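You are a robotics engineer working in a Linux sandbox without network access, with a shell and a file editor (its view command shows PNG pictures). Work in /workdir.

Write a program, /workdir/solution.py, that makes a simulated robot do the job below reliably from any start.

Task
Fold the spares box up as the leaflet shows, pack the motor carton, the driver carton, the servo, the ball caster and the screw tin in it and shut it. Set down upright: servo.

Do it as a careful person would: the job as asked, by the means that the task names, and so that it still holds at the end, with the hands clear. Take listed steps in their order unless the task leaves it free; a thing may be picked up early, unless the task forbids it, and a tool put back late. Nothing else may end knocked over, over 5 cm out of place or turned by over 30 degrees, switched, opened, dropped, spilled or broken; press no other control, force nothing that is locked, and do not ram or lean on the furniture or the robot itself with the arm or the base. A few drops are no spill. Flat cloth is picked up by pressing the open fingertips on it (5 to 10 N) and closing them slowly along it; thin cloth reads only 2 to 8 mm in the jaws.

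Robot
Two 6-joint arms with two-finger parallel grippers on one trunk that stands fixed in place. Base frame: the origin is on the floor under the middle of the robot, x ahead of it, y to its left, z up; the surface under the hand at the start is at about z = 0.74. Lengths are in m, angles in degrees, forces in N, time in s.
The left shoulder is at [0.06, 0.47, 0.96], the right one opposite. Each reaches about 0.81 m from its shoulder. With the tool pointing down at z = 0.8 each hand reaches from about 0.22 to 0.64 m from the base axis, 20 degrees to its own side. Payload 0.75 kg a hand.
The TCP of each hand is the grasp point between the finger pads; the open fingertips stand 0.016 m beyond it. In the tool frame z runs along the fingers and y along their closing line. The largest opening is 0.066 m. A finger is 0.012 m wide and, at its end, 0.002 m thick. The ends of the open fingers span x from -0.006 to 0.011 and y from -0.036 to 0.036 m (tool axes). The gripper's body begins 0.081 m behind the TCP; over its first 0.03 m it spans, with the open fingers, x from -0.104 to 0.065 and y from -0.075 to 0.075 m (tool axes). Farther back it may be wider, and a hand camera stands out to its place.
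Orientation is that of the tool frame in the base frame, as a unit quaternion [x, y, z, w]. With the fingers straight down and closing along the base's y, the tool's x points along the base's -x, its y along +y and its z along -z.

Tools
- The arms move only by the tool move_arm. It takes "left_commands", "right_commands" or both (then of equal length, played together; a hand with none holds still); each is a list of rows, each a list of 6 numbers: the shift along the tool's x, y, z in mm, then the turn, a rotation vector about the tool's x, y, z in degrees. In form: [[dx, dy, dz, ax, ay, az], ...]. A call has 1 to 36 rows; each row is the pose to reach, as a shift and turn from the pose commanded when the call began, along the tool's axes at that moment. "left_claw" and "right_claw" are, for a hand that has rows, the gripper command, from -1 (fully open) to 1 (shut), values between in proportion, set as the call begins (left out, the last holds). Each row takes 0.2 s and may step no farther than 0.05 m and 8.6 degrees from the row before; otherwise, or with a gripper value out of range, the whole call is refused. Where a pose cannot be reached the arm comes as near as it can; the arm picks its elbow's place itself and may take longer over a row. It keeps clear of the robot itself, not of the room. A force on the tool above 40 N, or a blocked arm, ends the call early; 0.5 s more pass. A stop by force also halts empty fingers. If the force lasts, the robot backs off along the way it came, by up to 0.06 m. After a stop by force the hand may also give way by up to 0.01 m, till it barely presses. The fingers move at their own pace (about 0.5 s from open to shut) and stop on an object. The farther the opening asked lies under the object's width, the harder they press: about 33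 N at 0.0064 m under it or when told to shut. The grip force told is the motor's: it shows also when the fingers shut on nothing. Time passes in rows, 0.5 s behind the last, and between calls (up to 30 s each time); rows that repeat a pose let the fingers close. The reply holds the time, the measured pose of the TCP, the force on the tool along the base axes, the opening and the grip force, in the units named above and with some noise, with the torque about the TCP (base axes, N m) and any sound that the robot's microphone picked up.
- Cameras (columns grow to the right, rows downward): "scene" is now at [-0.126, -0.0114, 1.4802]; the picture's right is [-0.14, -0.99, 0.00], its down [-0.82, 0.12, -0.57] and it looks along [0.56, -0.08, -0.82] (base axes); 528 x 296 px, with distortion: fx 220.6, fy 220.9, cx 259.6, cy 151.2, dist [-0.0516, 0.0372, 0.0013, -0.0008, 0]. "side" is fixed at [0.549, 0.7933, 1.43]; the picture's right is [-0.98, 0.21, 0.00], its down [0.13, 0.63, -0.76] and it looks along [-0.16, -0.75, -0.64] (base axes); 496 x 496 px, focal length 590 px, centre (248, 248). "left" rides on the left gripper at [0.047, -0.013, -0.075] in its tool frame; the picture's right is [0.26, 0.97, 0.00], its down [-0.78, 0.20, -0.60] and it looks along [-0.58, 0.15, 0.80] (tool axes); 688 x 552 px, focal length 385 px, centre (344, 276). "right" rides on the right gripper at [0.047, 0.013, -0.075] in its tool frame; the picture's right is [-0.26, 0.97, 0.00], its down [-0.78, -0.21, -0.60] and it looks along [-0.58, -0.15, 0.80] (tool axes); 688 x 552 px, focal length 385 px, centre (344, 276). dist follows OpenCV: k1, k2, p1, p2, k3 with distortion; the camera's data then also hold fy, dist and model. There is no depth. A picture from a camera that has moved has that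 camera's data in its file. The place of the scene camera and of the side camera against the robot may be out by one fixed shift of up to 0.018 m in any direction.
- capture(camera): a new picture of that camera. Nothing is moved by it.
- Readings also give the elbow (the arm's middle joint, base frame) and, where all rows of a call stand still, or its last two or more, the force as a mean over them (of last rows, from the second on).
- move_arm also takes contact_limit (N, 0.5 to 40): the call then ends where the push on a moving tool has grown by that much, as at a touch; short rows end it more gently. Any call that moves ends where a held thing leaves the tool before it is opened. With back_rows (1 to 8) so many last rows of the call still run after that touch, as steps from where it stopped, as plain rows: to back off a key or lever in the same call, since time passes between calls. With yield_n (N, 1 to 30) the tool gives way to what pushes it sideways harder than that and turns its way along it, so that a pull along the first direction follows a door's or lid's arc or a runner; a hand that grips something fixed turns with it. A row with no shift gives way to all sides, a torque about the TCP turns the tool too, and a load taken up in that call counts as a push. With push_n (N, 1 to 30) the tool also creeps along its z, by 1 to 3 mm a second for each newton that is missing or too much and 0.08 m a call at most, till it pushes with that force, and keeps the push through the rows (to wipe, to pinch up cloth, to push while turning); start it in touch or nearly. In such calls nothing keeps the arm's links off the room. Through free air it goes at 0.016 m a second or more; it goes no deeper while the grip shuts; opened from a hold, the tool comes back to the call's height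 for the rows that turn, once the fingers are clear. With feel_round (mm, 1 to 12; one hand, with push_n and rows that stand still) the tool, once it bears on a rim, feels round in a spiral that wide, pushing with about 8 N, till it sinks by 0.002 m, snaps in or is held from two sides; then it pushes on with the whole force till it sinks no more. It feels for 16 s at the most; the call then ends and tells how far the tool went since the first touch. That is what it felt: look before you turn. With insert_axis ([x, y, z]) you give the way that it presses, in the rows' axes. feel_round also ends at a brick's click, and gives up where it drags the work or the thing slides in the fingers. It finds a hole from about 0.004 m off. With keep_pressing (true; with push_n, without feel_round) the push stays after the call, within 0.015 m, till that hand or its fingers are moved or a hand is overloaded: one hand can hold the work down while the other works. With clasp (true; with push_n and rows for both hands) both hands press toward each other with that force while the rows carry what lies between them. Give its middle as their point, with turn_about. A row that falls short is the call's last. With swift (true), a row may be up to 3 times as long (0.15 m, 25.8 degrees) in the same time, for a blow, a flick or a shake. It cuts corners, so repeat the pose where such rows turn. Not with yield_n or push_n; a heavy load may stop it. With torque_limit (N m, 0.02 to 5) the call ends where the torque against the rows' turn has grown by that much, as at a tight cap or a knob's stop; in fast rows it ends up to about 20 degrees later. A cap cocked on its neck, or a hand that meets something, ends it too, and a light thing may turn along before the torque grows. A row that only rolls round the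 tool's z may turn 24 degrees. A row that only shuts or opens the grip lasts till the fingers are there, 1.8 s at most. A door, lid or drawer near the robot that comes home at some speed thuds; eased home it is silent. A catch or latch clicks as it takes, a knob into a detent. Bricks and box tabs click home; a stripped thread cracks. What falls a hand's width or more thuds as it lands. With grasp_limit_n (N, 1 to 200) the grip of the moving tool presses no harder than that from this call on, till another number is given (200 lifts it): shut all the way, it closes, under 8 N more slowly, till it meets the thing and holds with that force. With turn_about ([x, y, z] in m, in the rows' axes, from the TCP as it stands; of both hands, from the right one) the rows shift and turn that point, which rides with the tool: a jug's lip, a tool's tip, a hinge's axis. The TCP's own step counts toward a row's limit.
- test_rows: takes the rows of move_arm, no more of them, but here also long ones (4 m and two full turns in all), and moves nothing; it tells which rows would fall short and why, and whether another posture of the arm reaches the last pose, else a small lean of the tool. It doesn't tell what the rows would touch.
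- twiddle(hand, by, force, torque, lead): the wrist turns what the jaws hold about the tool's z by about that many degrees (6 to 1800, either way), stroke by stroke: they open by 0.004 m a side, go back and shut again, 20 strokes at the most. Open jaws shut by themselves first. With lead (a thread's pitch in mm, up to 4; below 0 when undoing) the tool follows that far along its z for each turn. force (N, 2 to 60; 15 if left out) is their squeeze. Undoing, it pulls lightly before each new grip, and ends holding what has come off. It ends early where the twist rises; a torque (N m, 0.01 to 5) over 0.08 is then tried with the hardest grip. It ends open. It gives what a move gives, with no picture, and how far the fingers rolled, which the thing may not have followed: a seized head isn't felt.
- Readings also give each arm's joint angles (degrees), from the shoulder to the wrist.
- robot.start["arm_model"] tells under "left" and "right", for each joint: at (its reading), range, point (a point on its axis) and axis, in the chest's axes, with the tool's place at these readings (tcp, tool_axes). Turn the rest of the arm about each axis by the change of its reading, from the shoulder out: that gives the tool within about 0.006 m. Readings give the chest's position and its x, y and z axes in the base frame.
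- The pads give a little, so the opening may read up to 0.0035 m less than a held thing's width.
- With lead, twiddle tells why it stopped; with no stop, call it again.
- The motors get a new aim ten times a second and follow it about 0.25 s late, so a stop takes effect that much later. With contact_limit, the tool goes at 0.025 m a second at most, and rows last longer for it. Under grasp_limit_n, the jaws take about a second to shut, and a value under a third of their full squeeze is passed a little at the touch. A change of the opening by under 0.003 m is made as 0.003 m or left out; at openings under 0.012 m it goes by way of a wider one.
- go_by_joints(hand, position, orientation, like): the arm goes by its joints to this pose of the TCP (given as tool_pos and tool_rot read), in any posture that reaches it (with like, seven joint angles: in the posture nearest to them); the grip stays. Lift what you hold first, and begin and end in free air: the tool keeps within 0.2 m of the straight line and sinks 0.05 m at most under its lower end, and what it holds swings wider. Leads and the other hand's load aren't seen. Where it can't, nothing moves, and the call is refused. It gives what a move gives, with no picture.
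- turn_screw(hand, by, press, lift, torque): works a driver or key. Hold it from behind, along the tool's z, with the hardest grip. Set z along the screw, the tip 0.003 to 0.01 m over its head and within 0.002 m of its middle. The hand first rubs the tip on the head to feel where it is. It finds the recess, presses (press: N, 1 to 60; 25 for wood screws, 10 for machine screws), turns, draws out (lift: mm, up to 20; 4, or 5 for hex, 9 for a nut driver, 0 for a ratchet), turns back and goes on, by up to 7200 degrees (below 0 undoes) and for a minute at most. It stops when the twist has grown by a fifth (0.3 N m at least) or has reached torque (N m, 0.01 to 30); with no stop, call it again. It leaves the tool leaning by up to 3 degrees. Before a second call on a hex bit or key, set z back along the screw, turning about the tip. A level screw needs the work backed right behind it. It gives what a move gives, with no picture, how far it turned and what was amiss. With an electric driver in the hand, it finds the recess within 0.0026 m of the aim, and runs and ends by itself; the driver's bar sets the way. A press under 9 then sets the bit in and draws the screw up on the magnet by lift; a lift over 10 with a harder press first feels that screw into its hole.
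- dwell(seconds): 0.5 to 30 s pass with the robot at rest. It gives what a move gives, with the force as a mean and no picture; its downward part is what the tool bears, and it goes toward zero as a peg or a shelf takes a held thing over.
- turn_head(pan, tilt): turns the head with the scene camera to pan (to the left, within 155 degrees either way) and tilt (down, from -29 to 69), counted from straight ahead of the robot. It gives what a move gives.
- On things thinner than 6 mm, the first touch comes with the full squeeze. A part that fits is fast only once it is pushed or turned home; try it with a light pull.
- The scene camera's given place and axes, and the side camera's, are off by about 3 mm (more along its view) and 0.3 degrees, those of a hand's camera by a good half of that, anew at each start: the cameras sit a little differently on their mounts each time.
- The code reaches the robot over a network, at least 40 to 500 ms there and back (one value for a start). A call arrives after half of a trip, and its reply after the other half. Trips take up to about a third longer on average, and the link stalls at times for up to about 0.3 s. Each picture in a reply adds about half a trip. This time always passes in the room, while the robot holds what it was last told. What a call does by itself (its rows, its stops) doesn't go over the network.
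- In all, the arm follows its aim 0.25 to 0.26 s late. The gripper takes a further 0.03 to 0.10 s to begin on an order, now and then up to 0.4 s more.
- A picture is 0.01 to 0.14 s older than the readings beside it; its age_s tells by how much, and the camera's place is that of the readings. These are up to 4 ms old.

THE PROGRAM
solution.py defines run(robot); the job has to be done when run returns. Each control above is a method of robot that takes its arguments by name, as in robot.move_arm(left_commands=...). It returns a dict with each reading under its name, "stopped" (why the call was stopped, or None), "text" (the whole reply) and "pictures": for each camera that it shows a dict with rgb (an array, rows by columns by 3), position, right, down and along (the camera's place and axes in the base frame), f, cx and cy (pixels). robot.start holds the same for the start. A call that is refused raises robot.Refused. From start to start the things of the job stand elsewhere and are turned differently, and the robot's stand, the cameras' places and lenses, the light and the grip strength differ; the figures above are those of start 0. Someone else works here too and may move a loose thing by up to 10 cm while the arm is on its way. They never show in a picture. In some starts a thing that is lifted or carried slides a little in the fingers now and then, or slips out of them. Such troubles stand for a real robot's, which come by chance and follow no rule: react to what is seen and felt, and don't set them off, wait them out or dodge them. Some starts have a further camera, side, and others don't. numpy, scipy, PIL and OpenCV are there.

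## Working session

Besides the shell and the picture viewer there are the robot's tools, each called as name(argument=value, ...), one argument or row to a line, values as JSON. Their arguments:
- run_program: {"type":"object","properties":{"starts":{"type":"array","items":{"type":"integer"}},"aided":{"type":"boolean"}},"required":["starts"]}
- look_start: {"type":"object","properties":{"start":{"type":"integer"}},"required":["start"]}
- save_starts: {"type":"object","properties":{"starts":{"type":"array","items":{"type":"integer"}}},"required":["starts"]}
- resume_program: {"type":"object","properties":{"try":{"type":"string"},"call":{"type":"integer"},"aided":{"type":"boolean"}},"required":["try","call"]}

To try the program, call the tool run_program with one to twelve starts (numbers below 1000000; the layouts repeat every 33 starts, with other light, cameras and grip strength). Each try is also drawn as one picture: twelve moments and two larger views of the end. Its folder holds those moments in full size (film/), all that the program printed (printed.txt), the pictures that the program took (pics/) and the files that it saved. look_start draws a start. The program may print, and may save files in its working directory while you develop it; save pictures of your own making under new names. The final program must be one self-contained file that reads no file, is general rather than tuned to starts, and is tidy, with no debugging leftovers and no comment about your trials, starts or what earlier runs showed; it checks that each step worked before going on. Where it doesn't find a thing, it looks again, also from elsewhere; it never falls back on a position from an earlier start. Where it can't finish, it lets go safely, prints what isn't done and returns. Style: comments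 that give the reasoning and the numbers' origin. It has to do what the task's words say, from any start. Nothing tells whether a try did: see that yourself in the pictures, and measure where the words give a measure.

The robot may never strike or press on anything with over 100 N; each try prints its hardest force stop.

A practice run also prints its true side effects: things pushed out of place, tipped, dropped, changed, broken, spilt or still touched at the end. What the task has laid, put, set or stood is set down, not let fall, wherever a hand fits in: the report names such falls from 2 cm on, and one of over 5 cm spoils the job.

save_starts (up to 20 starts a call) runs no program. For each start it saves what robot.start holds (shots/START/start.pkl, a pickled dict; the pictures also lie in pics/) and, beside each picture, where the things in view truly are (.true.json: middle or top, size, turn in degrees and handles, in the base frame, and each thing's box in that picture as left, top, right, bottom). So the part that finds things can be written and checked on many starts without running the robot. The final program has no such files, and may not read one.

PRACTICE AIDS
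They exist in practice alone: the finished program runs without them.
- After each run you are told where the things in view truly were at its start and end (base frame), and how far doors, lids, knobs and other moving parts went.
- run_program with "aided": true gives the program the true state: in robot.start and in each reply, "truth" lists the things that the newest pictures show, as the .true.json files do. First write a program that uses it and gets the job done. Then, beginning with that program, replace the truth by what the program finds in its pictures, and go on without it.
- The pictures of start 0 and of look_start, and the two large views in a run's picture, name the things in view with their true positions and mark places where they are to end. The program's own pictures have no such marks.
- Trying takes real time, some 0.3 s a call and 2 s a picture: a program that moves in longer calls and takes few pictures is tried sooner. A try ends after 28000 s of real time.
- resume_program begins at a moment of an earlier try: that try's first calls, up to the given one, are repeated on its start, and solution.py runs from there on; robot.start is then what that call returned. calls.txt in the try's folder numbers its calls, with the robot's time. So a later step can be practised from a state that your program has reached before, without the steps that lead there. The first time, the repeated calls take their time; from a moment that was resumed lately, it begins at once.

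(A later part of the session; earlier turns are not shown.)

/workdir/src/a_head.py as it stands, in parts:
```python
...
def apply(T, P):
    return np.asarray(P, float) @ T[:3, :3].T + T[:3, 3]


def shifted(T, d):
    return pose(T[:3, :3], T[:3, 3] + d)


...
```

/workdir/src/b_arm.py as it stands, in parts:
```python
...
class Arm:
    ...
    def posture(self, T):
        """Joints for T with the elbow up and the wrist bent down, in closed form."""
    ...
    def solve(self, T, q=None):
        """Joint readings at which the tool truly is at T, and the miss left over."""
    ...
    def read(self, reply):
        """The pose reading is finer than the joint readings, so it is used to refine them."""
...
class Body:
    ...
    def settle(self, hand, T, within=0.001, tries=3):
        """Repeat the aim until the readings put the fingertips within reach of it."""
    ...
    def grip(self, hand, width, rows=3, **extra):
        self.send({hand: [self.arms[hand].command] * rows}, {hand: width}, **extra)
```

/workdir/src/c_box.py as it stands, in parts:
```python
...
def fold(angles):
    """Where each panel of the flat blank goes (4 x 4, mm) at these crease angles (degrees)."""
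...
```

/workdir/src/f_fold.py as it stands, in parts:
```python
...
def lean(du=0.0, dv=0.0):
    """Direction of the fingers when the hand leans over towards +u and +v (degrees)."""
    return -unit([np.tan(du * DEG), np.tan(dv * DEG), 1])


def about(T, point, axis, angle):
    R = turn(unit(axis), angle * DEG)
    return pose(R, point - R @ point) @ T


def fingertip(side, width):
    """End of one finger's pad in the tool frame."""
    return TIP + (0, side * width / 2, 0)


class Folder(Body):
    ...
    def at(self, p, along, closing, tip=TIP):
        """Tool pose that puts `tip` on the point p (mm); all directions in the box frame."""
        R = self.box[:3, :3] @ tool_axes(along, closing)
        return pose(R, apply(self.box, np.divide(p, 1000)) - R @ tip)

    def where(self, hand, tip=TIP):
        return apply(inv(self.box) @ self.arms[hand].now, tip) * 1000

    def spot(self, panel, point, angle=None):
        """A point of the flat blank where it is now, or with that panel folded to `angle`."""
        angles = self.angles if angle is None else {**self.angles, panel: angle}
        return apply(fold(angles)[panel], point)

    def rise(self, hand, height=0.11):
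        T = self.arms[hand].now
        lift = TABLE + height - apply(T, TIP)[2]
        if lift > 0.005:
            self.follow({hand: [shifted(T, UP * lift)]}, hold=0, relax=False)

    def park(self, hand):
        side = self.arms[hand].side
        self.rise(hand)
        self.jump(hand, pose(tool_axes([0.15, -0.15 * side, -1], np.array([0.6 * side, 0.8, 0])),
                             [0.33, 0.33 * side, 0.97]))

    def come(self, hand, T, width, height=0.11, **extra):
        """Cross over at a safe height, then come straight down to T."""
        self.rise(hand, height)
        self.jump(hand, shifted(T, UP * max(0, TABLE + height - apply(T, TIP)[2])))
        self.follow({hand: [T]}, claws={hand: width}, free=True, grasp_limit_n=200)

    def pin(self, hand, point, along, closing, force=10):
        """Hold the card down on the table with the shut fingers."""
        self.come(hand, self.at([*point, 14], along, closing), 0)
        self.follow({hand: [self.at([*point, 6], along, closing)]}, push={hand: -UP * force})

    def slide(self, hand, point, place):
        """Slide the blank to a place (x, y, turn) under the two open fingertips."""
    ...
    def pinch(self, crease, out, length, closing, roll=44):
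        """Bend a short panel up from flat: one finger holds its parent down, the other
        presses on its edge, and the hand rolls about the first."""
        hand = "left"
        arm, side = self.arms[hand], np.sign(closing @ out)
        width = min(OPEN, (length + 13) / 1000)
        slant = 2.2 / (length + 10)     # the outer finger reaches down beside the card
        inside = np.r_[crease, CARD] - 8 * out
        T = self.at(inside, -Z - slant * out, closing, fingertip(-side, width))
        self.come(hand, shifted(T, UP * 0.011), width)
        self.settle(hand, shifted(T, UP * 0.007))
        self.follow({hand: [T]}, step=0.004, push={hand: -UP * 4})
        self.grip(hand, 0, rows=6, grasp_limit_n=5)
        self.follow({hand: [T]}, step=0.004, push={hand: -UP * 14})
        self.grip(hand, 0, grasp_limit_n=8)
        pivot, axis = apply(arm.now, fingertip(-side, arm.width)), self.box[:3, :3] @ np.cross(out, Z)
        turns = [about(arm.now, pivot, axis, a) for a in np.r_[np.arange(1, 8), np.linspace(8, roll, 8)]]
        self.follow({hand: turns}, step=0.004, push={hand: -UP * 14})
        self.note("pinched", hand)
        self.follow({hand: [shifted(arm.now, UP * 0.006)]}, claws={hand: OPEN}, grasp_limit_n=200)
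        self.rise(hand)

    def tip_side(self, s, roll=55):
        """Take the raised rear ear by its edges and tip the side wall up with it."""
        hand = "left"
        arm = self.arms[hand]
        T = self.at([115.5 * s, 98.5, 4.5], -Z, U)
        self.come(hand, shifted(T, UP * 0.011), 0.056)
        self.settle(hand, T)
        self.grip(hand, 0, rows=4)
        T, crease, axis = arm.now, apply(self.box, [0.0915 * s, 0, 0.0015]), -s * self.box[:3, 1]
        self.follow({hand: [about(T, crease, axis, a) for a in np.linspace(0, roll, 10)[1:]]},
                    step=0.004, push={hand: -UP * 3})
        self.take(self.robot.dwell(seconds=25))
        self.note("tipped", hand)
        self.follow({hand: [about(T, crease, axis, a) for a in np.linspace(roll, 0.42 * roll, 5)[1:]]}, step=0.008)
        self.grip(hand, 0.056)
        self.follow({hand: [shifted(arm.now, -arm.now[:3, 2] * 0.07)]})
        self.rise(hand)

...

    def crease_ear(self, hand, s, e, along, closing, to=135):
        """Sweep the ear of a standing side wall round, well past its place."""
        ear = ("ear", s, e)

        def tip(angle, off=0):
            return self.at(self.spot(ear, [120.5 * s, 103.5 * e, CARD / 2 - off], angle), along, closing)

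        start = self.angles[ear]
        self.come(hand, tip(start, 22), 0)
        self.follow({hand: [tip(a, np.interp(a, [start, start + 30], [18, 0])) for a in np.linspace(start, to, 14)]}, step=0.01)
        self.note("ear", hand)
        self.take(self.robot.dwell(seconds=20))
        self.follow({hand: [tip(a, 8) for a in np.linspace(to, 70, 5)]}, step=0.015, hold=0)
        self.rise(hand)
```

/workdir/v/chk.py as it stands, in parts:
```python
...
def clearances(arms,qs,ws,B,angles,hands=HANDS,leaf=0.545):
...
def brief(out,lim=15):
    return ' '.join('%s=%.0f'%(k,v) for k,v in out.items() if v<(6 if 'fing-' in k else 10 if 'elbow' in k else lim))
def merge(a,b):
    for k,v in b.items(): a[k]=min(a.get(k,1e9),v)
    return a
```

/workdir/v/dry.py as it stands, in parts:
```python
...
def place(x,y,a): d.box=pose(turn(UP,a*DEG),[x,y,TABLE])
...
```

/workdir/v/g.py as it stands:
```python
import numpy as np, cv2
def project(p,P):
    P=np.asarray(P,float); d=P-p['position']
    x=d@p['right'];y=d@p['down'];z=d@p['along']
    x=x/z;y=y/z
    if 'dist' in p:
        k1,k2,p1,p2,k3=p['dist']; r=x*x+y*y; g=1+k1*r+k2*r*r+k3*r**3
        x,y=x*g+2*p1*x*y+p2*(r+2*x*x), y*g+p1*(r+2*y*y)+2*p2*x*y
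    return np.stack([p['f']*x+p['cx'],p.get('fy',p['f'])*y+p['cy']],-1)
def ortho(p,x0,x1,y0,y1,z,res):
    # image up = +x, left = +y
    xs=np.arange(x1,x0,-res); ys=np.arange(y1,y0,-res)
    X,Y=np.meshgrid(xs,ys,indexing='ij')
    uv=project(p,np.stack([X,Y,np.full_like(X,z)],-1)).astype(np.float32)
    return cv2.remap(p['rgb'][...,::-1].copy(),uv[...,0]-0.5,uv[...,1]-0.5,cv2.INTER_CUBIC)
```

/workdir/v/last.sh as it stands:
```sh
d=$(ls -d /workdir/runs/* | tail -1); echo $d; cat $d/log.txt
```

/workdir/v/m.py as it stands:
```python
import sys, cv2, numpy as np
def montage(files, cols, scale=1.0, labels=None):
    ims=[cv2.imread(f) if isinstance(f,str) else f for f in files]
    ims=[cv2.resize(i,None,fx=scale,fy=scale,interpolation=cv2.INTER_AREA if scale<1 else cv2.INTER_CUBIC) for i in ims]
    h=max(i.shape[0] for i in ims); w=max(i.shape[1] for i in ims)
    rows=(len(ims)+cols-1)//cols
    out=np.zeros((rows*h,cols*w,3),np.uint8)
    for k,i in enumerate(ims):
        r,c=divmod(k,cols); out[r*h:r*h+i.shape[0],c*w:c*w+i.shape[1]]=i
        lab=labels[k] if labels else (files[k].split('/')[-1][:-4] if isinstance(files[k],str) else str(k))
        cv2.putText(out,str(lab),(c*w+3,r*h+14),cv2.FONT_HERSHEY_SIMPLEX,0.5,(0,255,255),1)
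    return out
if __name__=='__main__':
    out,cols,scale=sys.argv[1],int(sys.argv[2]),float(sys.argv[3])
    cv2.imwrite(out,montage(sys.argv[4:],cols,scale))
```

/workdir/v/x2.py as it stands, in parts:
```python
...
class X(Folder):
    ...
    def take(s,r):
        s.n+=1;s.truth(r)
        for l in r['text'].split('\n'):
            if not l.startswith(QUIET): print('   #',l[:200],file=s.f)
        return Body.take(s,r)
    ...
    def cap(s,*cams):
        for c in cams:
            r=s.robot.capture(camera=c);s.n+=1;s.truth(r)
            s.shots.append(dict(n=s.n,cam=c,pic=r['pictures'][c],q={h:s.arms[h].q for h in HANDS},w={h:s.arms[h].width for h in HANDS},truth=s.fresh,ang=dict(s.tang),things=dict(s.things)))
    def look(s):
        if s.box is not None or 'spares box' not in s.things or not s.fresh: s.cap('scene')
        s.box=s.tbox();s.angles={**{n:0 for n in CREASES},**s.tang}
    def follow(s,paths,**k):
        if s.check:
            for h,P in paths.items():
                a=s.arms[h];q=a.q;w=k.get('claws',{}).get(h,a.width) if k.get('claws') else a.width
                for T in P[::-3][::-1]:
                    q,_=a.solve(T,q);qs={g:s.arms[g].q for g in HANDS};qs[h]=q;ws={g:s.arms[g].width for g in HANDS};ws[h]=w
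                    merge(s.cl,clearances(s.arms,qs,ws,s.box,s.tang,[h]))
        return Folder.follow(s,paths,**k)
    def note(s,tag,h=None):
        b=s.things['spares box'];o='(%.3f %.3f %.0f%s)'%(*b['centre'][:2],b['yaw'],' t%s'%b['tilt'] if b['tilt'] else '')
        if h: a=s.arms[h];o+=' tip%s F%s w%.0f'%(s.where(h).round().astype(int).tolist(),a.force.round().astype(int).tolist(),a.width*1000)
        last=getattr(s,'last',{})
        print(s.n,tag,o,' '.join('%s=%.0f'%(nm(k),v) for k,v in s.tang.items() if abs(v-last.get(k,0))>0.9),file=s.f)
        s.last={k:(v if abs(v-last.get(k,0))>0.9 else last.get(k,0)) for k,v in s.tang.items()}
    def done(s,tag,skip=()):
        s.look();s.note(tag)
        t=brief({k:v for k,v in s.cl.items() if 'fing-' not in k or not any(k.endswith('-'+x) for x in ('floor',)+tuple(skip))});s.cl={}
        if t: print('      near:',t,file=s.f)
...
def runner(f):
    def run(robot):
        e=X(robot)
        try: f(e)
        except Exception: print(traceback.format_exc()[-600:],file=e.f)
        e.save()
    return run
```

```bash
cd /workdir
python3 - <<'E'
s=open('src/f_fold.py').read()
a=s.index('    def tip_side');b=s.index('    def crease_ear')
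s=s[:a]+'''    def roll(self, hand, crease, axis, angles, step=0.004, **extra):
        """Turn the hand, from its last aim, about a crease that lies on the table."""
        T, point = self.arms[hand].goal, apply(self.box, np.r_[crease, CARD / 2] / 1000)
        return self.follow({hand: [about(T, point, self.box[:3, :3] @ axis, a) for a in angles]},
                           step=step, onward=True, **extra)

    def tip_side(self, s, roll=54):
        """Take the raised rear ear by its edges and tip the side wall up with it."""
        hand = "left"
        arm, start = self.arms[hand], self.angles["side", s]
        middle = self.spot(("ear", s, REAR), [115.5 * s, 98.5, CARD / 2])
        T = self.at([*middle[:2], 4.5], -Z, U)
        self.come(hand, shifted(T, UP * 0.011), 0.058)
        self.settle(hand, T)
        self.grip(hand, 0, rows=4)
        self.note("ear grip", hand)
        self.roll(hand, (91.5 * s, 0), -s * V, np.linspace(0, roll, 10)[1:], push={hand: -UP * 3})
        self.take(self.robot.dwell(seconds=20 if start > 10 else 1))
        self.note("tipped", hand)
        back = 0.45 * (start + roll) + 3
        self.roll(hand, (91.5 * s, 0), s * V, np.linspace(0, back, 5)[1:], step=0.008)
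        self.grip(hand, 0.056)
        self.follow({hand: [shifted(arm.now, -arm.now[:3, 2] * 0.06)]})
        self.rise(hand)

    def crease_side(self, s, roll=47):
        """Close the jaws on the side wall, which stands it up, and lay it over far beyond that."""
        hand = "left"
        edge = self.spot(("side", s), [137.5 * s, 0, 0])[0]
        middle = s * max(91.5, abs(edge) + 7 - 33)
        T = self.at([middle, 0, CARD], -Z, U)
        self.come(hand, shifted(T, UP * 0.011), OPEN)
        self.follow({hand: [T]}, step=0.004, push={hand: -UP * 3})
        self.grip(hand, 0, rows=5)
        self.note("clamped", hand)
        self.roll(hand, (middle, 0), -s * V, np.linspace(0, roll, 10)[1:], push={hand: -UP * 5})
        self.note("over", hand)
        self.take(self.robot.dwell(seconds=30))
        self.note("held", hand)
        self.roll(hand, (middle, 0), s * V, np.linspace(0, roll + 3, 8)[1:], step=0.008)
        self.grip(hand, 0.04)
        self.rise(hand)

'''+s[b:]
s=s.replace('''        self.come(hand, self.at([*point, 14], along, closing), 0)''','''        self.come(hand, self.at([*point, 14], along, closing), width)''').replace("closing, force=10):","closing, force=10, width=0):")
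open('src/f_fold.py','w').write(s)
E
cat > solution.py <<'E'
import sys; sys.path.insert(0,'/workdir/v')
from x2 import *
def job(e):
    e.park('left'); e.park('right'); e.take(e.robot.turn_head(pan=20,tilt=60)); e.done('start')
    for s in (FAR,NEAR):
        e.slide('left',(0,20),(0.388,0.17,0)); e.done('slid')
        e.pinch((114*s,73.5),V,52.7,-s*V); e.done('ear',('nS','fS','nBE','fBE','back','nW','fW'))
        for i in range(2): e.tip_side(s); e.done('tip',('nS','fS','nBE','fBE','back'))
        e.crease_side(s); e.done('side',('nS','fS'))
    e.cap('side'); e.park('left')
    e.pin('right',(0,-140),lean(0,-30),-U,8,OPEN); e.done('pin',('front','rim','inner'))
    for s in (NEAR,FAR):
        for k in (FRONT,REAR):
            e.crease_ear('left',s,k,lean(0,10),U); e.done('ear',('nFE','fFE','nBE','fBE'))
    e.park('right')
    e.pinch((0,-121.5),-V,50.2,V); e.done('inner',('front','rim','inner'))
    e.cap('side')
run=runner(job)
E
```

```text
(no output)
```

run_program(
  starts=[15],
  aided=true,
)

```text
start 15: the program ran to its end; ended at 496 s after 182 calls; force stops 1, the hardest at 45 N; side effects: none; picture: runs/028_start15/film.png
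truly, at the start (base frame, m): spares box middle [0.398, 0.004, 0.741], turned 11.0 degrees; motor carton middle [0.591, -0.226, 0.755], turned -20.0 degrees; spares box inside top [0.398, 0.006, 0.743], turned 11.0 degrees; driver carton middle [0.447, -0.222, 0.749], turned -128.0 degrees; servo middle [0.388, -0.228, 0.755], turned -94.0 degrees; ball caster middle [0.555, -0.151, 0.751], turned -4.0 degrees; screw tin middle [0.309, -0.207, 0.75], turned -152.0 degrees; spares box back wall middle [0.38, 0.102, 0.741], turned to -0.0 degrees (shut 90.0, open 0.0); spares box left side middle [0.286, -0.017, 0.741], turned to 0.0 degrees (shut 90.0, open 0.0); spares box left back ear middle [0.268, 0.08, 0.741], turned to 0.0 degrees (shut 90.0, open 0.0); spares box front wall middle [0.417, -0.093, 0.741], turned to -0.0 degrees (shut 90.0, open 0.0); spares box right side middle [0.511, 0.026, 0.741], turned to 0.0 degrees (shut 90.0, open 0.0); spares box left front ear middle [0.305, -0.117, 0.741], turned to -0.0 degrees (shut 90.0, open 0.0); spares box lid middle [0.363, 0.194, 0.741], turned to 0.0 degrees (shut 90.0, open 0.0); spares box right back ear middle [0.492, 0.123, 0.741], turned to 0.0 degrees (shut 90.0, open 0.0); spares box wall top middle [0.422, -0.119, 0.741], turned to -0.0 degrees (shut 90.0, open 0.0)
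truly, at the end (base frame, m): spares box middle [0.383, 0.174, 0.742], turned 9.0 degrees; motor carton middle [0.591, -0.226, 0.755], turned -20.0 degrees; spares box inside top [0.383, 0.176, 0.743], turned 9.0 degrees; driver carton middle [0.447, -0.222, 0.749], turned -128.0 degrees; servo middle [0.388, -0.228, 0.755], turned -94.0 degrees; ball caster middle [0.555, -0.151, 0.751], turned -4.0 degrees; screw tin middle [0.309, -0.207, 0.75], turned -152.0 degrees; spares box wall top middle [0.403, 0.051, 0.742], turned to 1.3 degrees (shut 90.0, open 0.0); spares box inner wall middle [0.407, 0.026, 0.742], turned to -0.6 degrees (shut 90.0, open 0.0); spares box front wall middle [0.399, 0.076, 0.742], turned to -0.0 degrees (shut 90.0, open 0.0); spares box right front ear middle [0.493, 0.089, 0.764], turned to -0.7 degrees (shut 90.0, open 0.0); spares box left front ear middle [0.303, 0.059, 0.763], turned to 0.7 degrees (shut 90.0, open 0.0); spares box right side middle [0.476, 0.189, 0.764], turned to 82.0 degrees (shut 90.0, open 0.0); spares box left side middle [0.286, 0.159, 0.763], turned to 73.8 degrees (shut 90.0, open 0.0); red plug middle [0.281, -0.33, 0.746], turned -90.0 degrees; orange plug middle [0.281, -0.375, 0.746], turned -90.0 degrees
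truly, parts that move: spares box back wall turns from 90 (shut) to 0 (open) degrees: -0 at the start, -2.8 to 7 on the way, -0 at the end; spares box left side turns from 90 (shut) to 0 (open) degrees: 0 at the start, -0.1 to 136.6 on the way, 73.8 at the end; spares box left back ear turns from 90 (shut) to 0 (open) degrees: 0 at the start, -0.3 to 151.9 on the way, 87.6 at the end; spares box front wall turns from 90 (shut) to 0 (open) degrees: -0 at the start, -1.4 to 0.9 on the way, -0 at the end; spares box right side turns from 90 (shut) to 0 (open) degrees: 0 at the start, -0.1 to 137.9 on the way, 82 at the end; spares box left front ear turns from 90 (shut) to 0 (open) degrees: -0 at the start, -4.4 to 2.8 on the way, 0.7 at the end; spares box lid turns from 90 (shut) to 0 (open) degrees: 0 at the start, -0.2 to 4.4 on the way, 0.4 at the end; spares box right back ear turns from 90 (shut) to 0 (open) degrees: 0 at the start, -10.3 to 47.9 on the way, 3.1 at the end
stopped: stopped in row 2 (left hand): the force on the tool passed its limit at 45 N (the readings are from after the stop); the commanded pose is now the measured one
```

```bash
cd /workdir; sh v/last.sh
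```

```text
/workdir/runs/028_start15
4 start (0.398 0.004 11) 
23 slid (0.387 0.165 4) 
      near: l:limdeg=14 l:fing-lid=0
31 pinched (0.388 0.165 4) tip[114, 89, 22] F[-11, 14, 22] w54 fBE=48
34 ear (0.388 0.163 4) fBE=20
      near: l:limdeg=10
40 ear grip (0.388 0.162 4) tip[116, 97, 4] F[2, -1, 0] w38 
42 tipped (0.386 0.160 6) tip[101, 99, 19] F[3, -1, 6] w38 fS=52 fBE=11
47 tip (0.377 0.161 5) fS=24 fBE=15
      near: l:table=13 l:body-floor=10 l:body-back=10 l:body-lid=10
52 ear grip (0.368 0.173 0) tip[111, 98, 5] F[-6, 3, 0] w33 fS=28 fBE=10
54 tipped (0.387 0.162 8 t11) tip[97, 99, 14] F[3, -1, 8] w2 back=7 nBE=8 fS=138 lid=4 fBE=-10 fFE=-5
59 tip (0.389 0.163 6) back=0 nBE=1 fS=82 lid=0 fBE=-2 fFE=-1
      near: l:table=9 l:body-floor=6 l:body-back=6 l:body-lid=6
63 clamped (0.390 0.163 6) tip[93, 1, 3] F[-1, 0, 11] w2 fS=90
64 over (0.389 0.164 6) tip[91, 0, 4] F[1, 1, 15] w2 fS=130
65 held (0.389 0.164 6) tip[90, 0, 4] F[0, 1, 15] w2 fS=131
69 side (0.390 0.163 6) fS=82
      near: l:table=8 l:body-floor=5
88 slid (0.390 0.166 5) 
97 pinched (0.391 0.165 5) tip[-112, 88, 21] F[-6, 12, 24] w53 nBE=48 nW=1
   # stopped in row 2 (left hand): the force on the tool passed its limit at 45 N (the readings are from after the stop); the commanded pose is now the measured one
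100 ear (0.391 0.165 5) nBE=21
104 ear grip (0.391 0.165 5) tip[-115, 97, 5] F[0, 1, 0] w38 
106 tipped (0.390 0.163 5) tip[-102, 96, 22] F[-11, 5, 12] w38 nS=54
111 tip (0.393 0.163 5) nS=27 nBE=20
      near: l:table=13 l:plat=13 l:body-floor=10 l:body-back=10 l:body-lid=10
115 ear grip (0.399 0.176 10) tip[-109, 97, 5] F[-3, 3, 0] w33 nS=29 nBE=13
117 tipped (0.386 0.171 10 t2) tip[-96, 98, 13] F[-5, 3, 6] w3 nS=137 nBE=-0 nFE=-4 lid=2
122 tip (0.379 0.168 9) nS=81 nBE=8 nFE=-1 lid=0
      near: l:table=8 l:body-floor=5 l:body-back=5 l:body-lid=5
126 clamped (0.380 0.167 9) tip[-91, -2, 3] F[-2, 2, 14] w2 nS=91 fS=81
127 over (0.381 0.166 9) tip[-89, -1, 4] F[-10, 6, 16] w2 nS=130 nBE=0
128 held (0.381 0.166 9) tip[-88, -2, 4] F[-4, 2, 16] w2 nS=132
132 side (0.381 0.167 9) nS=81 nBE=8
      near: l:table=8 l:body-floor=5
138 pin (0.381 0.167 9) 
141 ear (0.392 0.173 6) tip[-77, -54, 33] F[-4, 2, -2] w0 back=-1 nS=108 nFE=1
145 ear (0.392 0.173 6) nS=81 front=-1 inner=1
      near: l:fing-nS=3 hands=1
148 ear (0.396 0.169 6) tip[-74, 52, 33] F[0, 1, -2] w0 back=-0 nS=77 nBE=152 front=-0
152 ear (0.396 0.170 6) nS=74 nBE=88
155 ear (0.385 0.173 9) tip[75, -52, 33] F[-7, 5, 0] w0 fS=111 fFE=1
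159 ear (0.385 0.173 9) front=-1 fS=82
      near: l:leaf=8 l:limdeg=10 l:fing-fS=3 hands=1
162 ear (0.385 0.170 9) tip[79, 55, 33] F[4, -1, 1] w0 front=0 fS=118 fBE=3 fFE=-1
166 ear (0.384 0.171 9) fS=82
      near: l:fing-fS=0
178 pinched (0.385 0.162 9) tip[1, -127, 10] F[0, 2, 14] w18 inner=-1
181 inner (0.383 0.174 9) rim=1
      near: l:limdeg=11
```

```bash
cd /workdir; ls runs/028_start15/film runs/028_start15/pics | head -60 | tr '\n' ' '; sed -n 139,166p runs/028_start15/calls.txt | tr '\n' ';'
```

```text
runs/028_start15/film: 00_0s.png 01_17s.png 02_35s.png 03_58s.png 04_80s.png 05_127s.png 06_185s.png 07_237s.png 08_324s.png 09_394s.png 10_492s.png 11_496s.png  runs/028_start15/pics: 000_left.json 000_left.png 000_right.json 000_right.png 000_scene.json 000_scene.png 000_side.json 000_side.png 005_scene.json 005_scene.png 013_scene.json 013_scene.png 020_scene.json 020_scene.png 027_scene.json 027_scene.png 028_scene.json 028_scene.png 042_scene.json 042_scene.png 058_scene.json 058_scene.png 074_scene.json 074_scene.png 086_scene.json 086_scene.png 092_scene.json 092_scene.png 098_scene.json 098_scene.png 104_scene.json 104_scene.png 105_scene.json 105_scene.png 118_scene.json 118_scene.png 130_scene.json 130_scene.png 142_scene.json 142_scene.png 153_scene.json 153_scene.png 154_side.json 154_side.png 159_scene.json 139 333.3 s go_by_joints;140 335.1 s move_arm;141 339.8 s move_arm;142 360.6 s dwell;143 362.8 s move_arm;144 364.2 s move_arm;145 364.4 s capture;146 366.4 s go_by_joints;147 368.2 s move_arm;148 372.9 s move_arm;149 393.6 s dwell;150 395.6 s move_arm;151 397.0 s move_arm;152 397.2 s capture;153 400.0 s go_by_joints;154 401.8 s move_arm;155 406.6 s move_arm;156 427.3 s dwell;157 429.3 s move_arm;158 430.7 s move_arm;159 431.1 s capture;160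 432.8 s go_by_joints;161 434.6 s move_arm;162 439.4 s move_arm;163 460.1 s dwell;164 462.1 s move_arm;165 463.5 s move_arm;166 463.8 s capture;
```

View /workdir/runs/028_start15/film.png

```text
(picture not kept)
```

```bash
cd /workdir; cat > solution.py <<'E'
import sys; sys.path.insert(0,'/workdir/v')
from x2 import *
def job(e):
    e.cap('scene');e.look();s,k=FAR,REAR;ear=('ear',s,k);h='left'
    tip=lambda a,off:e.at(e.spot(ear,[120.5*s,103.5*k,1.5-off],a),lean(0,10),U)
    e.come(h,tip(0,22),0);e.note('start',h)
    for a,o in ((0,10),(0,4),(10,4),(20,4),(35,4),(50,4),(70,4)):
        e.follow({h:[tip(a,o)]},step=0.005);e.cap('side');e.note('a%d'%a,h)
run=runner(job)
E
```

```text
(no output)
```

resume_program(
  try="028_start15",
  call=138,
  aided=true,
)

```text
start 15: the program ran to its end; ended at 350 s after 18 calls; force stops 1, the hardest at 45 N; side effects: spares inner is still touched; spares right back ear is still touched; picture: runs/029_start15/film.png
truly, at the start (base frame, m): spares box middle [0.398, 0.004, 0.741], turned 11.0 degrees; motor carton middle [0.591, -0.226, 0.755], turned -20.0 degrees; spares box inside top [0.398, 0.006, 0.743], turned 11.0 degrees; driver carton middle [0.447, -0.222, 0.749], turned -128.0 degrees; servo middle [0.388, -0.228, 0.755], turned -94.0 degrees; ball caster middle [0.555, -0.151, 0.751], turned -4.0 degrees; screw tin middle [0.309, -0.207, 0.75], turned -152.0 degrees; spares box back wall middle [0.38, 0.102, 0.741], turned to -0.0 degrees (shut 90.0, open 0.0); spares box left side middle [0.286, -0.017, 0.741], turned to 0.0 degrees (shut 90.0, open 0.0); spares box left back ear middle [0.268, 0.08, 0.741], turned to 0.0 degrees (shut 90.0, open 0.0); spares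 box front wall middle [0.417, -0.093, 0.741], turned to -0.0 degrees (shut 90.0, open 0.0); spares box right side middle [0.511, 0.026, 0.741], turned to 0.0 degrees (shut 90.0, open 0.0); spares box left front ear middle [0.305, -0.117, 0.741], turned to -0.0 degrees (shut 90.0, open 0.0); spares box lid middle [0.363, 0.194, 0.741], turned to 0.0 degrees (shut 90.0, open 0.0); spares box right back ear middle [0.492, 0.123, 0.741], turned to 0.0 degrees (shut 90.0, open 0.0); spares box wall top middle [0.422, -0.119, 0.741], turned to -0.0 degrees (shut 90.0, open 0.0)
truly, at the end (base frame, m): spares box middle [0.381, 0.168, 0.744], turned 10.0 degrees; motor carton middle [0.591, -0.226, 0.755], turned -20.0 degrees; spares box inside top [0.38, 0.17, 0.746], turned 10.0 degrees; driver carton middle [0.447, -0.222, 0.749], turned -128.0 degrees; servo middle [0.388, -0.228, 0.755], turned -94.0 degrees; ball caster middle [0.555, -0.151, 0.751], turned -4.0 degrees; screw tin middle [0.309, -0.207, 0.75], turned -152.0 degrees; spares box inner wall middle [0.406, 0.02, 0.741], turned to 0.4 degrees (shut 90.0, open 0.0); spares box right back ear middle [0.437, 0.276, 0.765], turned to 20.8 degrees (shut 90.0, open 0.0); spares box wall top middle [0.402, 0.045, 0.741], turned to -0.2 degrees (shut 90.0, open 0.0); spares box front wall middle [0.397, 0.071, 0.742], turned to 2.0 degrees (shut 90.0, open 0.0); spares box back wall middle [0.364, 0.266, 0.745], turned to -8.3 degrees (shut 90.0, open 0.0); spares box right side middle [0.462, 0.181, 0.765], turned to 114.4 degrees (shut 90.0, open 0.0); spares box right front ear middle [0.479, 0.081, 0.761], turned to -1.3 degrees (shut 90.0, open 0.0); spares box left front ear middle [0.304, 0.051, 0.763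], turned to -0.8 degrees (shut 90.0, open 0.0); spares box right lid wing middle [0.45, 0.379, 0.742], turned to 1.0 degrees (shut 90.0, open 0.0)
truly, parts that move: spares box back wall turns from 90 (shut) to 0 (open) degrees: -0 at the start, -8.3 to 7 on the way, -8.3 at the end; spares box left side turns from 90 (shut) to 0 (open) degrees: 0 at the start, -0.1 to 136.6 on the way, 81.3 at the end; spares box left back ear turns from 90 (shut) to 0 (open) degrees: 0 at the start, -0.3 to 48.1 on the way, 8 at the end; spares box front wall turns from 90 (shut) to 0 (open) degrees: -0 at the start, -0.1 to 2 on the way, 2 at the end; spares box right side turns from 90 (shut) to 0 (open) degrees: 0 at the start, -0.1 to 137.9 on the way, 114.4 at the end; spares box left front ear turns from 90 (shut) to 0 (open) degrees: -0 at the start, -4.4 to 0.3 on the way, -0.8 at the end; spares box lid turns from 90 (shut) to 0 (open) degrees: 0 at the start, -0.2 to 4.4 on the way, 0 at the end; spares box right back ear turns from 90 (shut) to 0 (open) degrees: 0 at the start, -10.3 to 47.9 on the way, 20.8 at the end
```

```bash
cd /workdir; sh v/last.sh; cat > v/crop.py <<'E'
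import sys,pickle,glob; sys.path.insert(0,'/workdir/v')
import numpy as np,cv2
from g import project
from m import montage
d=sorted(glob.glob('/workdir/runs/*'))[-1] if len(sys.argv)<5 else sys.argv[4]
S=[s for s in pickle.load(open(d+'/shots.pkl','rb')) if s['cam']==sys.argv[1]]
if len(sys.argv)>3 and sys.argv[3]!='all': S=[S[int(i)] for i in sys.argv[3].split(',')]
ims=[];r=int(sys.argv[2])
for s in S:
    im=s['pic']['rgb'][...,::-1]
    if r:
        c=project(s['pic'],np.array(s['things']['spares box']['centre'])+[0,0,0.04]).astype(int)
        im=cv2.copyMakeBorder(im,r,r,r,r,0)[c[1]:c[1]+2*r,c[0]:c[0]+2*r];im=cv2.resize(im,(420,420),interpolation=cv2.INTER_CUBIC)
    ims.append(np.ascontiguousarray(im))
cv2.imwrite('/workdir/pics/t.png',montage(ims,3,1.0 if r else 0.7,[str(s['n']) for s in S]))
E
python3 v/crop.py side 90 0,3,6
```

```text
/workdir/runs/029_start15
   # taken
4 start (0.382 0.168 9) tip[117, 103, 27] F[-5, 1, -1] w0 nS=81 fS=81 nBE=8 fBE=-2 fW=1
6 a0 (0.382 0.168 9) tip[105, 104, 26] F[-4, 1, -3] w0 fS=82 fBE=8
8 a0 (0.382 0.168 9) tip[101, 104, 27] F[4, 0, -4] w0 fS=86 fBE=11
10 a10 (0.382 0.168 9) tip[94, 105, 28] F[-4, 2, -4] w0 fS=92 fBE=14
12 a20 (0.381 0.168 9) tip[89, 105, 28] F[-2, 0, -4] w0 fS=96 fBE=19
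14 a35 (0.381 0.168 9 t1) tip[84, 104, 30] F[0, 3, -3] w0 front=1 fS=102 fBE=20 back=-2
16 a50 (0.381 0.168 9 t2) tip[80, 102, 32] F[5, 2, -1] w0 fS=109 back=-6
18 a70 (0.381 0.168 10 t2) tip[76, 94, 35] F[0, 7, 0] w0 fFE=-1 fS=114 fBE=21 back=-8
```

View /workdir/pics/t.png

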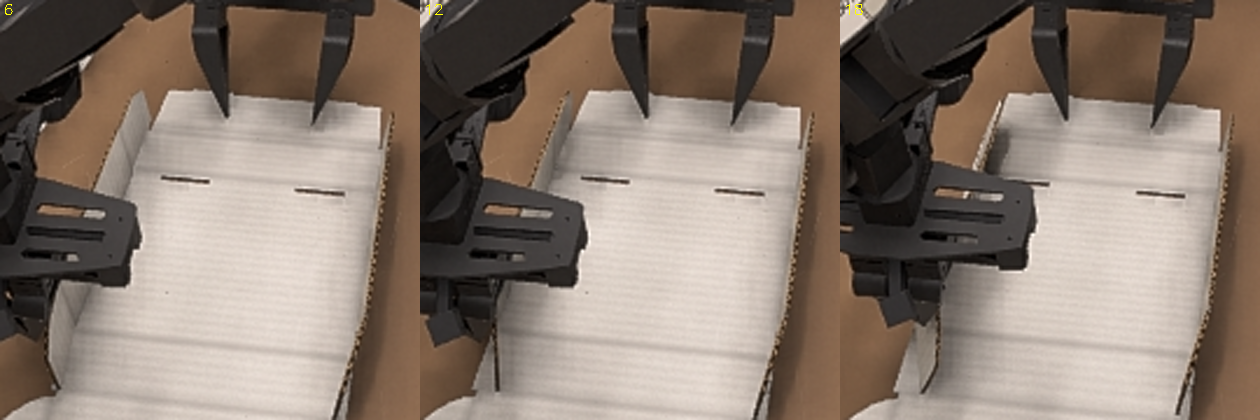

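```bash
cd /workdir
python3 - <<'E'
s=open('src/f_fold.py').read()
a=s.index('    def crease_ear')
s=s[:a]+'''    def crease_ear(self, s, e, to=142):
        """Clamp the ear of a standing side wall and turn it in with the wrist, well past its place."""
        hand, ear = "left", ("ear", s, e)
        held = [116.5 * s, 111.5 * e, CARD / 2]

        def hold(side, angle):
            frame = fold({("side", s): side, ear: angle})[ear]
            # The closing line points so that the wrist has the whole turn before it.
            return self.at(apply(frame, held), -s * frame[:3, 0], e * frame[:3, 2])

        side, start = self.angles["side", s], self.angles[ear]
        self.come(hand, hold(side, start), 0.03)
        self.grip(hand, 0)
        self.note("ear clamp", hand)
        self.follow({hand: [hold(np.interp(a, [start, start + 40], [side, 87]), a)
                            for a in np.linspace(start, to, 22)]}, step=0.008)
        self.take(self.robot.dwell(seconds=20))
        self.note("ear over", hand)
        self.follow({hand: [hold(np.interp(a, [80, to], [side, 87]), a) for a in np.linspace(to, 80, 9)]}, step=0.01)
        self.grip(hand, 0.024)
        self.rise(hand)
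'''
s=s.replace("slant = 2.2 / (length + 10)","slant = 2.8 / (length + 10)")
s=s.replace('''        self.grip(hand, 0, rows=6, grasp_limit_n=5)
''','''        self.note("down %s %s" % (self.where(hand, fingertip(-side, width)).round(1), self.where(hand, fingertip(side, width)).round(1)))
        self.grip(hand, 0, rows=6, grasp_limit_n=5)
        self.note("shut %s %s" % (self.where(hand, fingertip(-side, arm.width)).round(1), self.where(hand, fingertip(side, arm.width)).round(1)))
''')
s=s.replace('''        self.follow({hand: [shifted(arm.now, UP * 0.006)]}, claws={hand: OPEN}, grasp_limit_n=200)
''','''        self.follow({hand: [shifted(arm.now, UP * 0.004)]}, hold=0)
        self.follow({hand: [shifted(arm.now, UP * 0.008)]}, claws={hand: OPEN}, grasp_limit_n=200)
''')
open('src/f_fold.py','w').write(s)
E
cat > /tmp/t.py <<'E'
import sys; sys.path.insert(0,'/workdir/v')
from dry import *
place(0.388,0.17,0)
for s in (NEAR,FAR):
  pin=d.at([-45*s,-150,6],lean(0,-42),-U)
  for e in (FRONT,REAR):
    for sg in (1,-1):
      c={};q5=[]
      for a in (0,45,90,142):
        ear=('ear',s,e);d.angles={('side',-1):81,('side',1):81,('side',s):87,ear:a};fr=fold(d.angles)[ear]
        T=d.at(apply(fr,[116.5*s,111.5*e,1.5]),-s*fr[:3,0],sg*e*fr[:3,2])
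        qs={h:d.arms[h].solve(P,d.arms[h].posture(P))[0] for h,P in (('left',T),('right',pin))}
        merge(c,clearances(d.arms,qs,{'left':0.003,'right':0},d.box,d.angles));q5.append(round(qs['left'][5]/DEG))
      print(s,e,sg,q5,'hands %.0f'%c['hands'],brief(c))
E
python3 /tmp/t.py
```

```text
-1 -1 1 [153, -165, -122, -71] hands 33 l:limdeg=10 l:fing-nS=2 l:fing-nFE=0 r:fing-inner=0
-1 -1 -1 [-26, 15, 56, 108] hands 1 l:fing-nFE=0 r:fing-inner=0 hands=1
-1 1 1 [-46, -93, -136, 175] hands 139 l:limdeg=0 l:fing-nS=3 l:fing-nBE=0 r:fing-inner=0
-1 1 -1 [133, 85, 43, -3] hands 75 l:fing-nBE=0 r:fing-inner=0
1 -1 1 [-46, -90, -137, 167] hands 1 l:limdeg=1 l:fing-fFE=0 r:fing-inner=0 hands=1
1 -1 -1 [133, 88, 42, -13] hands 33 l:limdeg=5 l:fing-fS=2 l:fing-fFE=0 r:fing-inner=0
1 1 1 [112, 160, -151, -96] hands 75 l:fing-fBE=0 r:fing-inner=0
1 1 -1 [-67, -20, 28, 82] hands 139 l:fing-fS=2 l:fing-fBE=0 r:fing-inner=0
```

```bash
cd /workdir; cat > /tmp/t.py <<'E'
import sys; sys.path.insert(0,'/workdir/v')
from dry import *
place(0.388,0.17,0)
for s,pins in ((NEAR,[((70,-160),lean(10,-45)),((70,-160),lean(25,-45)),((75,-155),lean(35,-35))]),(FAR,[((-60,-160),lean(-10,-45)),((-60,-160),lean(5,-45))])):
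  for p,al in pins:
      pin=d.at([*p,6],al,-U);e=FRONT;c={};h_=[]
      for a in (0,25,45,65,90,115,142):
        ear=('ear',s,e);d.angles={('side',-1):81,('side',1):81,('side',s):87,ear:a};fr=fold(d.angles)[ear]
        T=d.at(apply(fr,[116.5*s,111.5*e,1.5]),-s*fr[:3,0],-e*fr[:3,2])
        qs={h:d.arms[h].solve(P,d.arms[h].posture(P))[0] for h,P in (('left',T),('right',pin))}
        k=clearances(d.arms,qs,{'left':0.003,'right':0},d.box,d.angles);merge(c,k);h_.append(round(k['hands']))
      print(s,p,h_,np.degrees(qs['right']).round(),'tab %.0f'%c['r:table'],brief(c))
E
python3 /tmp/t.py
```

```text
-1 (70, -160) [58, 26, 26, 17, 56, 72, 95] [ 38.  59.  64.  57.  48. -91.] tab 27 l:fing-nFE=0 r:limdeg=11 r:fing-inner=0
-1 (70, -160) [74, 44, 36, 37, 59, 90, 110] [ 36.  69.  45.  52.  66. -84.] tab 20 l:fing-nFE=0 r:leaf=0 r:limdeg=1 r:fing-inner=0
-1 (75, -155) [78, 37, 24, 33, 52, 84, 109] [ 37.  70.  29.  43.  85. -70.] tab 83 l:fing-nFE=0 r:limdeg=0
1 (-60, -160) [65, 61, 61, 67, 58, 69, 87] [  54.   41.  105.  113.   20. -140.] tab 27 l:limdeg=5 l:fing-fS=2 l:fing-fFE=0 r:fing-inner=0
1 (-60, -160) [55, 50, 48, 55, 49, 51, 73] [  50.   43.   98.   85.   30. -116.] tab 29 l:limdeg=5 l:fing-fS=2 l:fing-fFE=0 r:fing-inner=0
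```

```bash
cd /workdir; sed -i 's/-s \* frame\[:3, 0\], e \* frame\[:3, 2\])/-s * frame[:3, 0], -e * frame[:3, 2])/' src/f_fold.py; cat > solution.py <<'E'
import sys; sys.path.insert(0,'/workdir/v')
from x2 import *
def job(e):
    e.cap('scene');e.slide('left',(0,20),(0.388,0.17,0));e.park('left')
    for s,p,al in ((NEAR,(70,-158),lean(14,-42)),(FAR,(-55,-158),lean(0,-40))):
        e.pin('right',p,al,np.cross(Z,al),8); e.done('pin',('front','rim','inner'))
        for k in (FRONT,REAR):
            e.crease_ear(s,k); e.done('ear',('nFE','fFE','nBE','fBE'))
        e.park('left')
    e.park('right')
    e.pinch((0,-121.5),-V,50.2,V); e.done('inner',('front','rim','inner'))
    e.cap('side')
run=runner(job)
E
```

```text
(no output)
```

resume_program(
  try="028_start15",
  call=132,
  aided=true,
)

```text
start 15: the program ran to its end; ended at 354 s after 21 calls; force stops 1, the hardest at 45 N; side effects: none; picture: runs/030_start15/film.png
truly, at the start (base frame, m): spares box middle [0.398, 0.004, 0.741], turned 11.0 degrees; motor carton middle [0.591, -0.226, 0.755], turned -20.0 degrees; spares box inside top [0.398, 0.006, 0.743], turned 11.0 degrees; driver carton middle [0.447, -0.222, 0.749], turned -128.0 degrees; servo middle [0.388, -0.228, 0.755], turned -94.0 degrees; ball caster middle [0.555, -0.151, 0.751], turned -4.0 degrees; screw tin middle [0.309, -0.207, 0.75], turned -152.0 degrees; spares box back wall middle [0.38, 0.102, 0.741], turned to -0.0 degrees (shut 90.0, open 0.0); spares box left side middle [0.286, -0.017, 0.741], turned to 0.0 degrees (shut 90.0, open 0.0); spares box left back ear middle [0.268, 0.08, 0.741], turned to 0.0 degrees (shut 90.0, open 0.0); spares box front wall middle [0.417,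 -0.093, 0.741], turned to -0.0 degrees (shut 90.0, open 0.0); spares box right side middle [0.511, 0.026, 0.741], turned to 0.0 degrees (shut 90.0, open 0.0); spares box left front ear middle [0.305, -0.117, 0.741], turned to -0.0 degrees (shut 90.0, open 0.0); spares box lid middle [0.363, 0.194, 0.741], turned to 0.0 degrees (shut 90.0, open 0.0); spares box right back ear middle [0.492, 0.123, 0.741], turned to 0.0 degrees (shut 90.0, open 0.0); spares box wall top middle [0.422, -0.119, 0.741], turned to -0.0 degrees (shut 90.0, open 0.0)
truly, at the end (base frame, m): spares box middle [0.39, 0.164, 0.741], turned 9.0 degrees; motor carton middle [0.591, -0.226, 0.755], turned -20.0 degrees; spares box inside top [0.389, 0.165, 0.743], turned 9.0 degrees; driver carton middle [0.447, -0.222, 0.749], turned -128.0 degrees; servo middle [0.388, -0.228, 0.755], turned -94.0 degrees; ball caster middle [0.555, -0.151, 0.751], turned -4.0 degrees; screw tin middle [0.309, -0.207, 0.75], turned -152.0 degrees; spares box right front ear middle [0.5, 0.078, 0.764], turned to -0.7 degrees (shut 90.0, open 0.0); spares box inner wall middle [0.413, 0.015, 0.742], turned to 0.2 degrees (shut 90.0, open 0.0); spares box wall top middle [0.409, 0.04, 0.742], turned to 0.1 degrees (shut 90.0, open 0.0); spares box front wall middle [0.405, 0.065, 0.742], turned to 0.5 degrees (shut 90.0, open 0.0); leaflet middle [0.665, 0.099, 0.873], turned -88.0 degrees; spares box right side middle [0.484, 0.178, 0.764], turned to 81.1 degrees (shut 90.0, open 0.0); spares box left back ear middle [0.284, 0.247, 0.764], turned to 8.0 degrees (shut 90.0, open 0.0); spares box lid middle [0.36, 0.354, 0.742], turned to 0.0 degrees (shut 90.0, open 0.0); spares box left front ear middle [0.311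, 0.048, 0.764], turned to -0.8 degrees (shut 90.0, open 0.0)
truly, parts that move: spares box back wall turns from 90 (shut) to 0 (open) degrees: -0 at the start, -2.8 to 7 on the way, 0 at the end; spares box left side turns from 90 (shut) to 0 (open) degrees: 0 at the start, -0.1 to 136.6 on the way, 81.2 at the end; spares box left back ear turns from 90 (shut) to 0 (open) degrees: 0 at the start, -0.3 to 48.1 on the way, 8 at the end; spares box front wall turns from 90 (shut) to 0 (open) degrees: -0 at the start, -0 to 0.9 on the way, 0.5 at the end; spares box right side turns from 90 (shut) to 0 (open) degrees: 0 at the start, -0.1 to 137.9 on the way, 81.1 at the end; spares box left front ear turns from 90 (shut) to 0 (open) degrees: -0 at the start, -4.4 to 0.3 on the way, -0.8 at the end; spares box lid turns from 90 (shut) to 0 (open) degrees: 0 at the start, -0.2 to 4.4 on the way, 0 at the end; spares box right back ear turns from 90 (shut) to 0 (open) degrees: 0 at the start, -10.3 to 47.9 on the way, -1.5 at the end
```

```bash
cd /workdir; sh v/last.sh
```

```text
/workdir/runs/030_start15
   # taken
r/v/x2.py", line 52, in follow
    return Folder.follow(s,paths,**k)
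           ~~~~~~~~~~~~~^^^^^^^^^^^^^
  File "/workdir/src/b_arm.py", line 247, in follow
    commands[h] = arm.commands(line(arm.goal if onward else arm.now, poses, step), hold, relax and h not in push, push.get(h))
                  ~~~~~~~~~~~~^^^^^^^^^^^^^^^^^^^^^^^^^^^^^^^^^^^^^^^^^^^^^^^^^^^^^^^^^^^^^^^^^^^^^^^^^^^^^^^^^^^^^^^^^^^^^^^^
  File "/workdir/src/b_arm.py", line 155, in commands
    raise GiveUp(f"the {self.hand} arm cannot reach {T[:3, 3].round(3)}")
dev.GiveUp: the right arm cannot reach [0.489 0.012 0.823]
```

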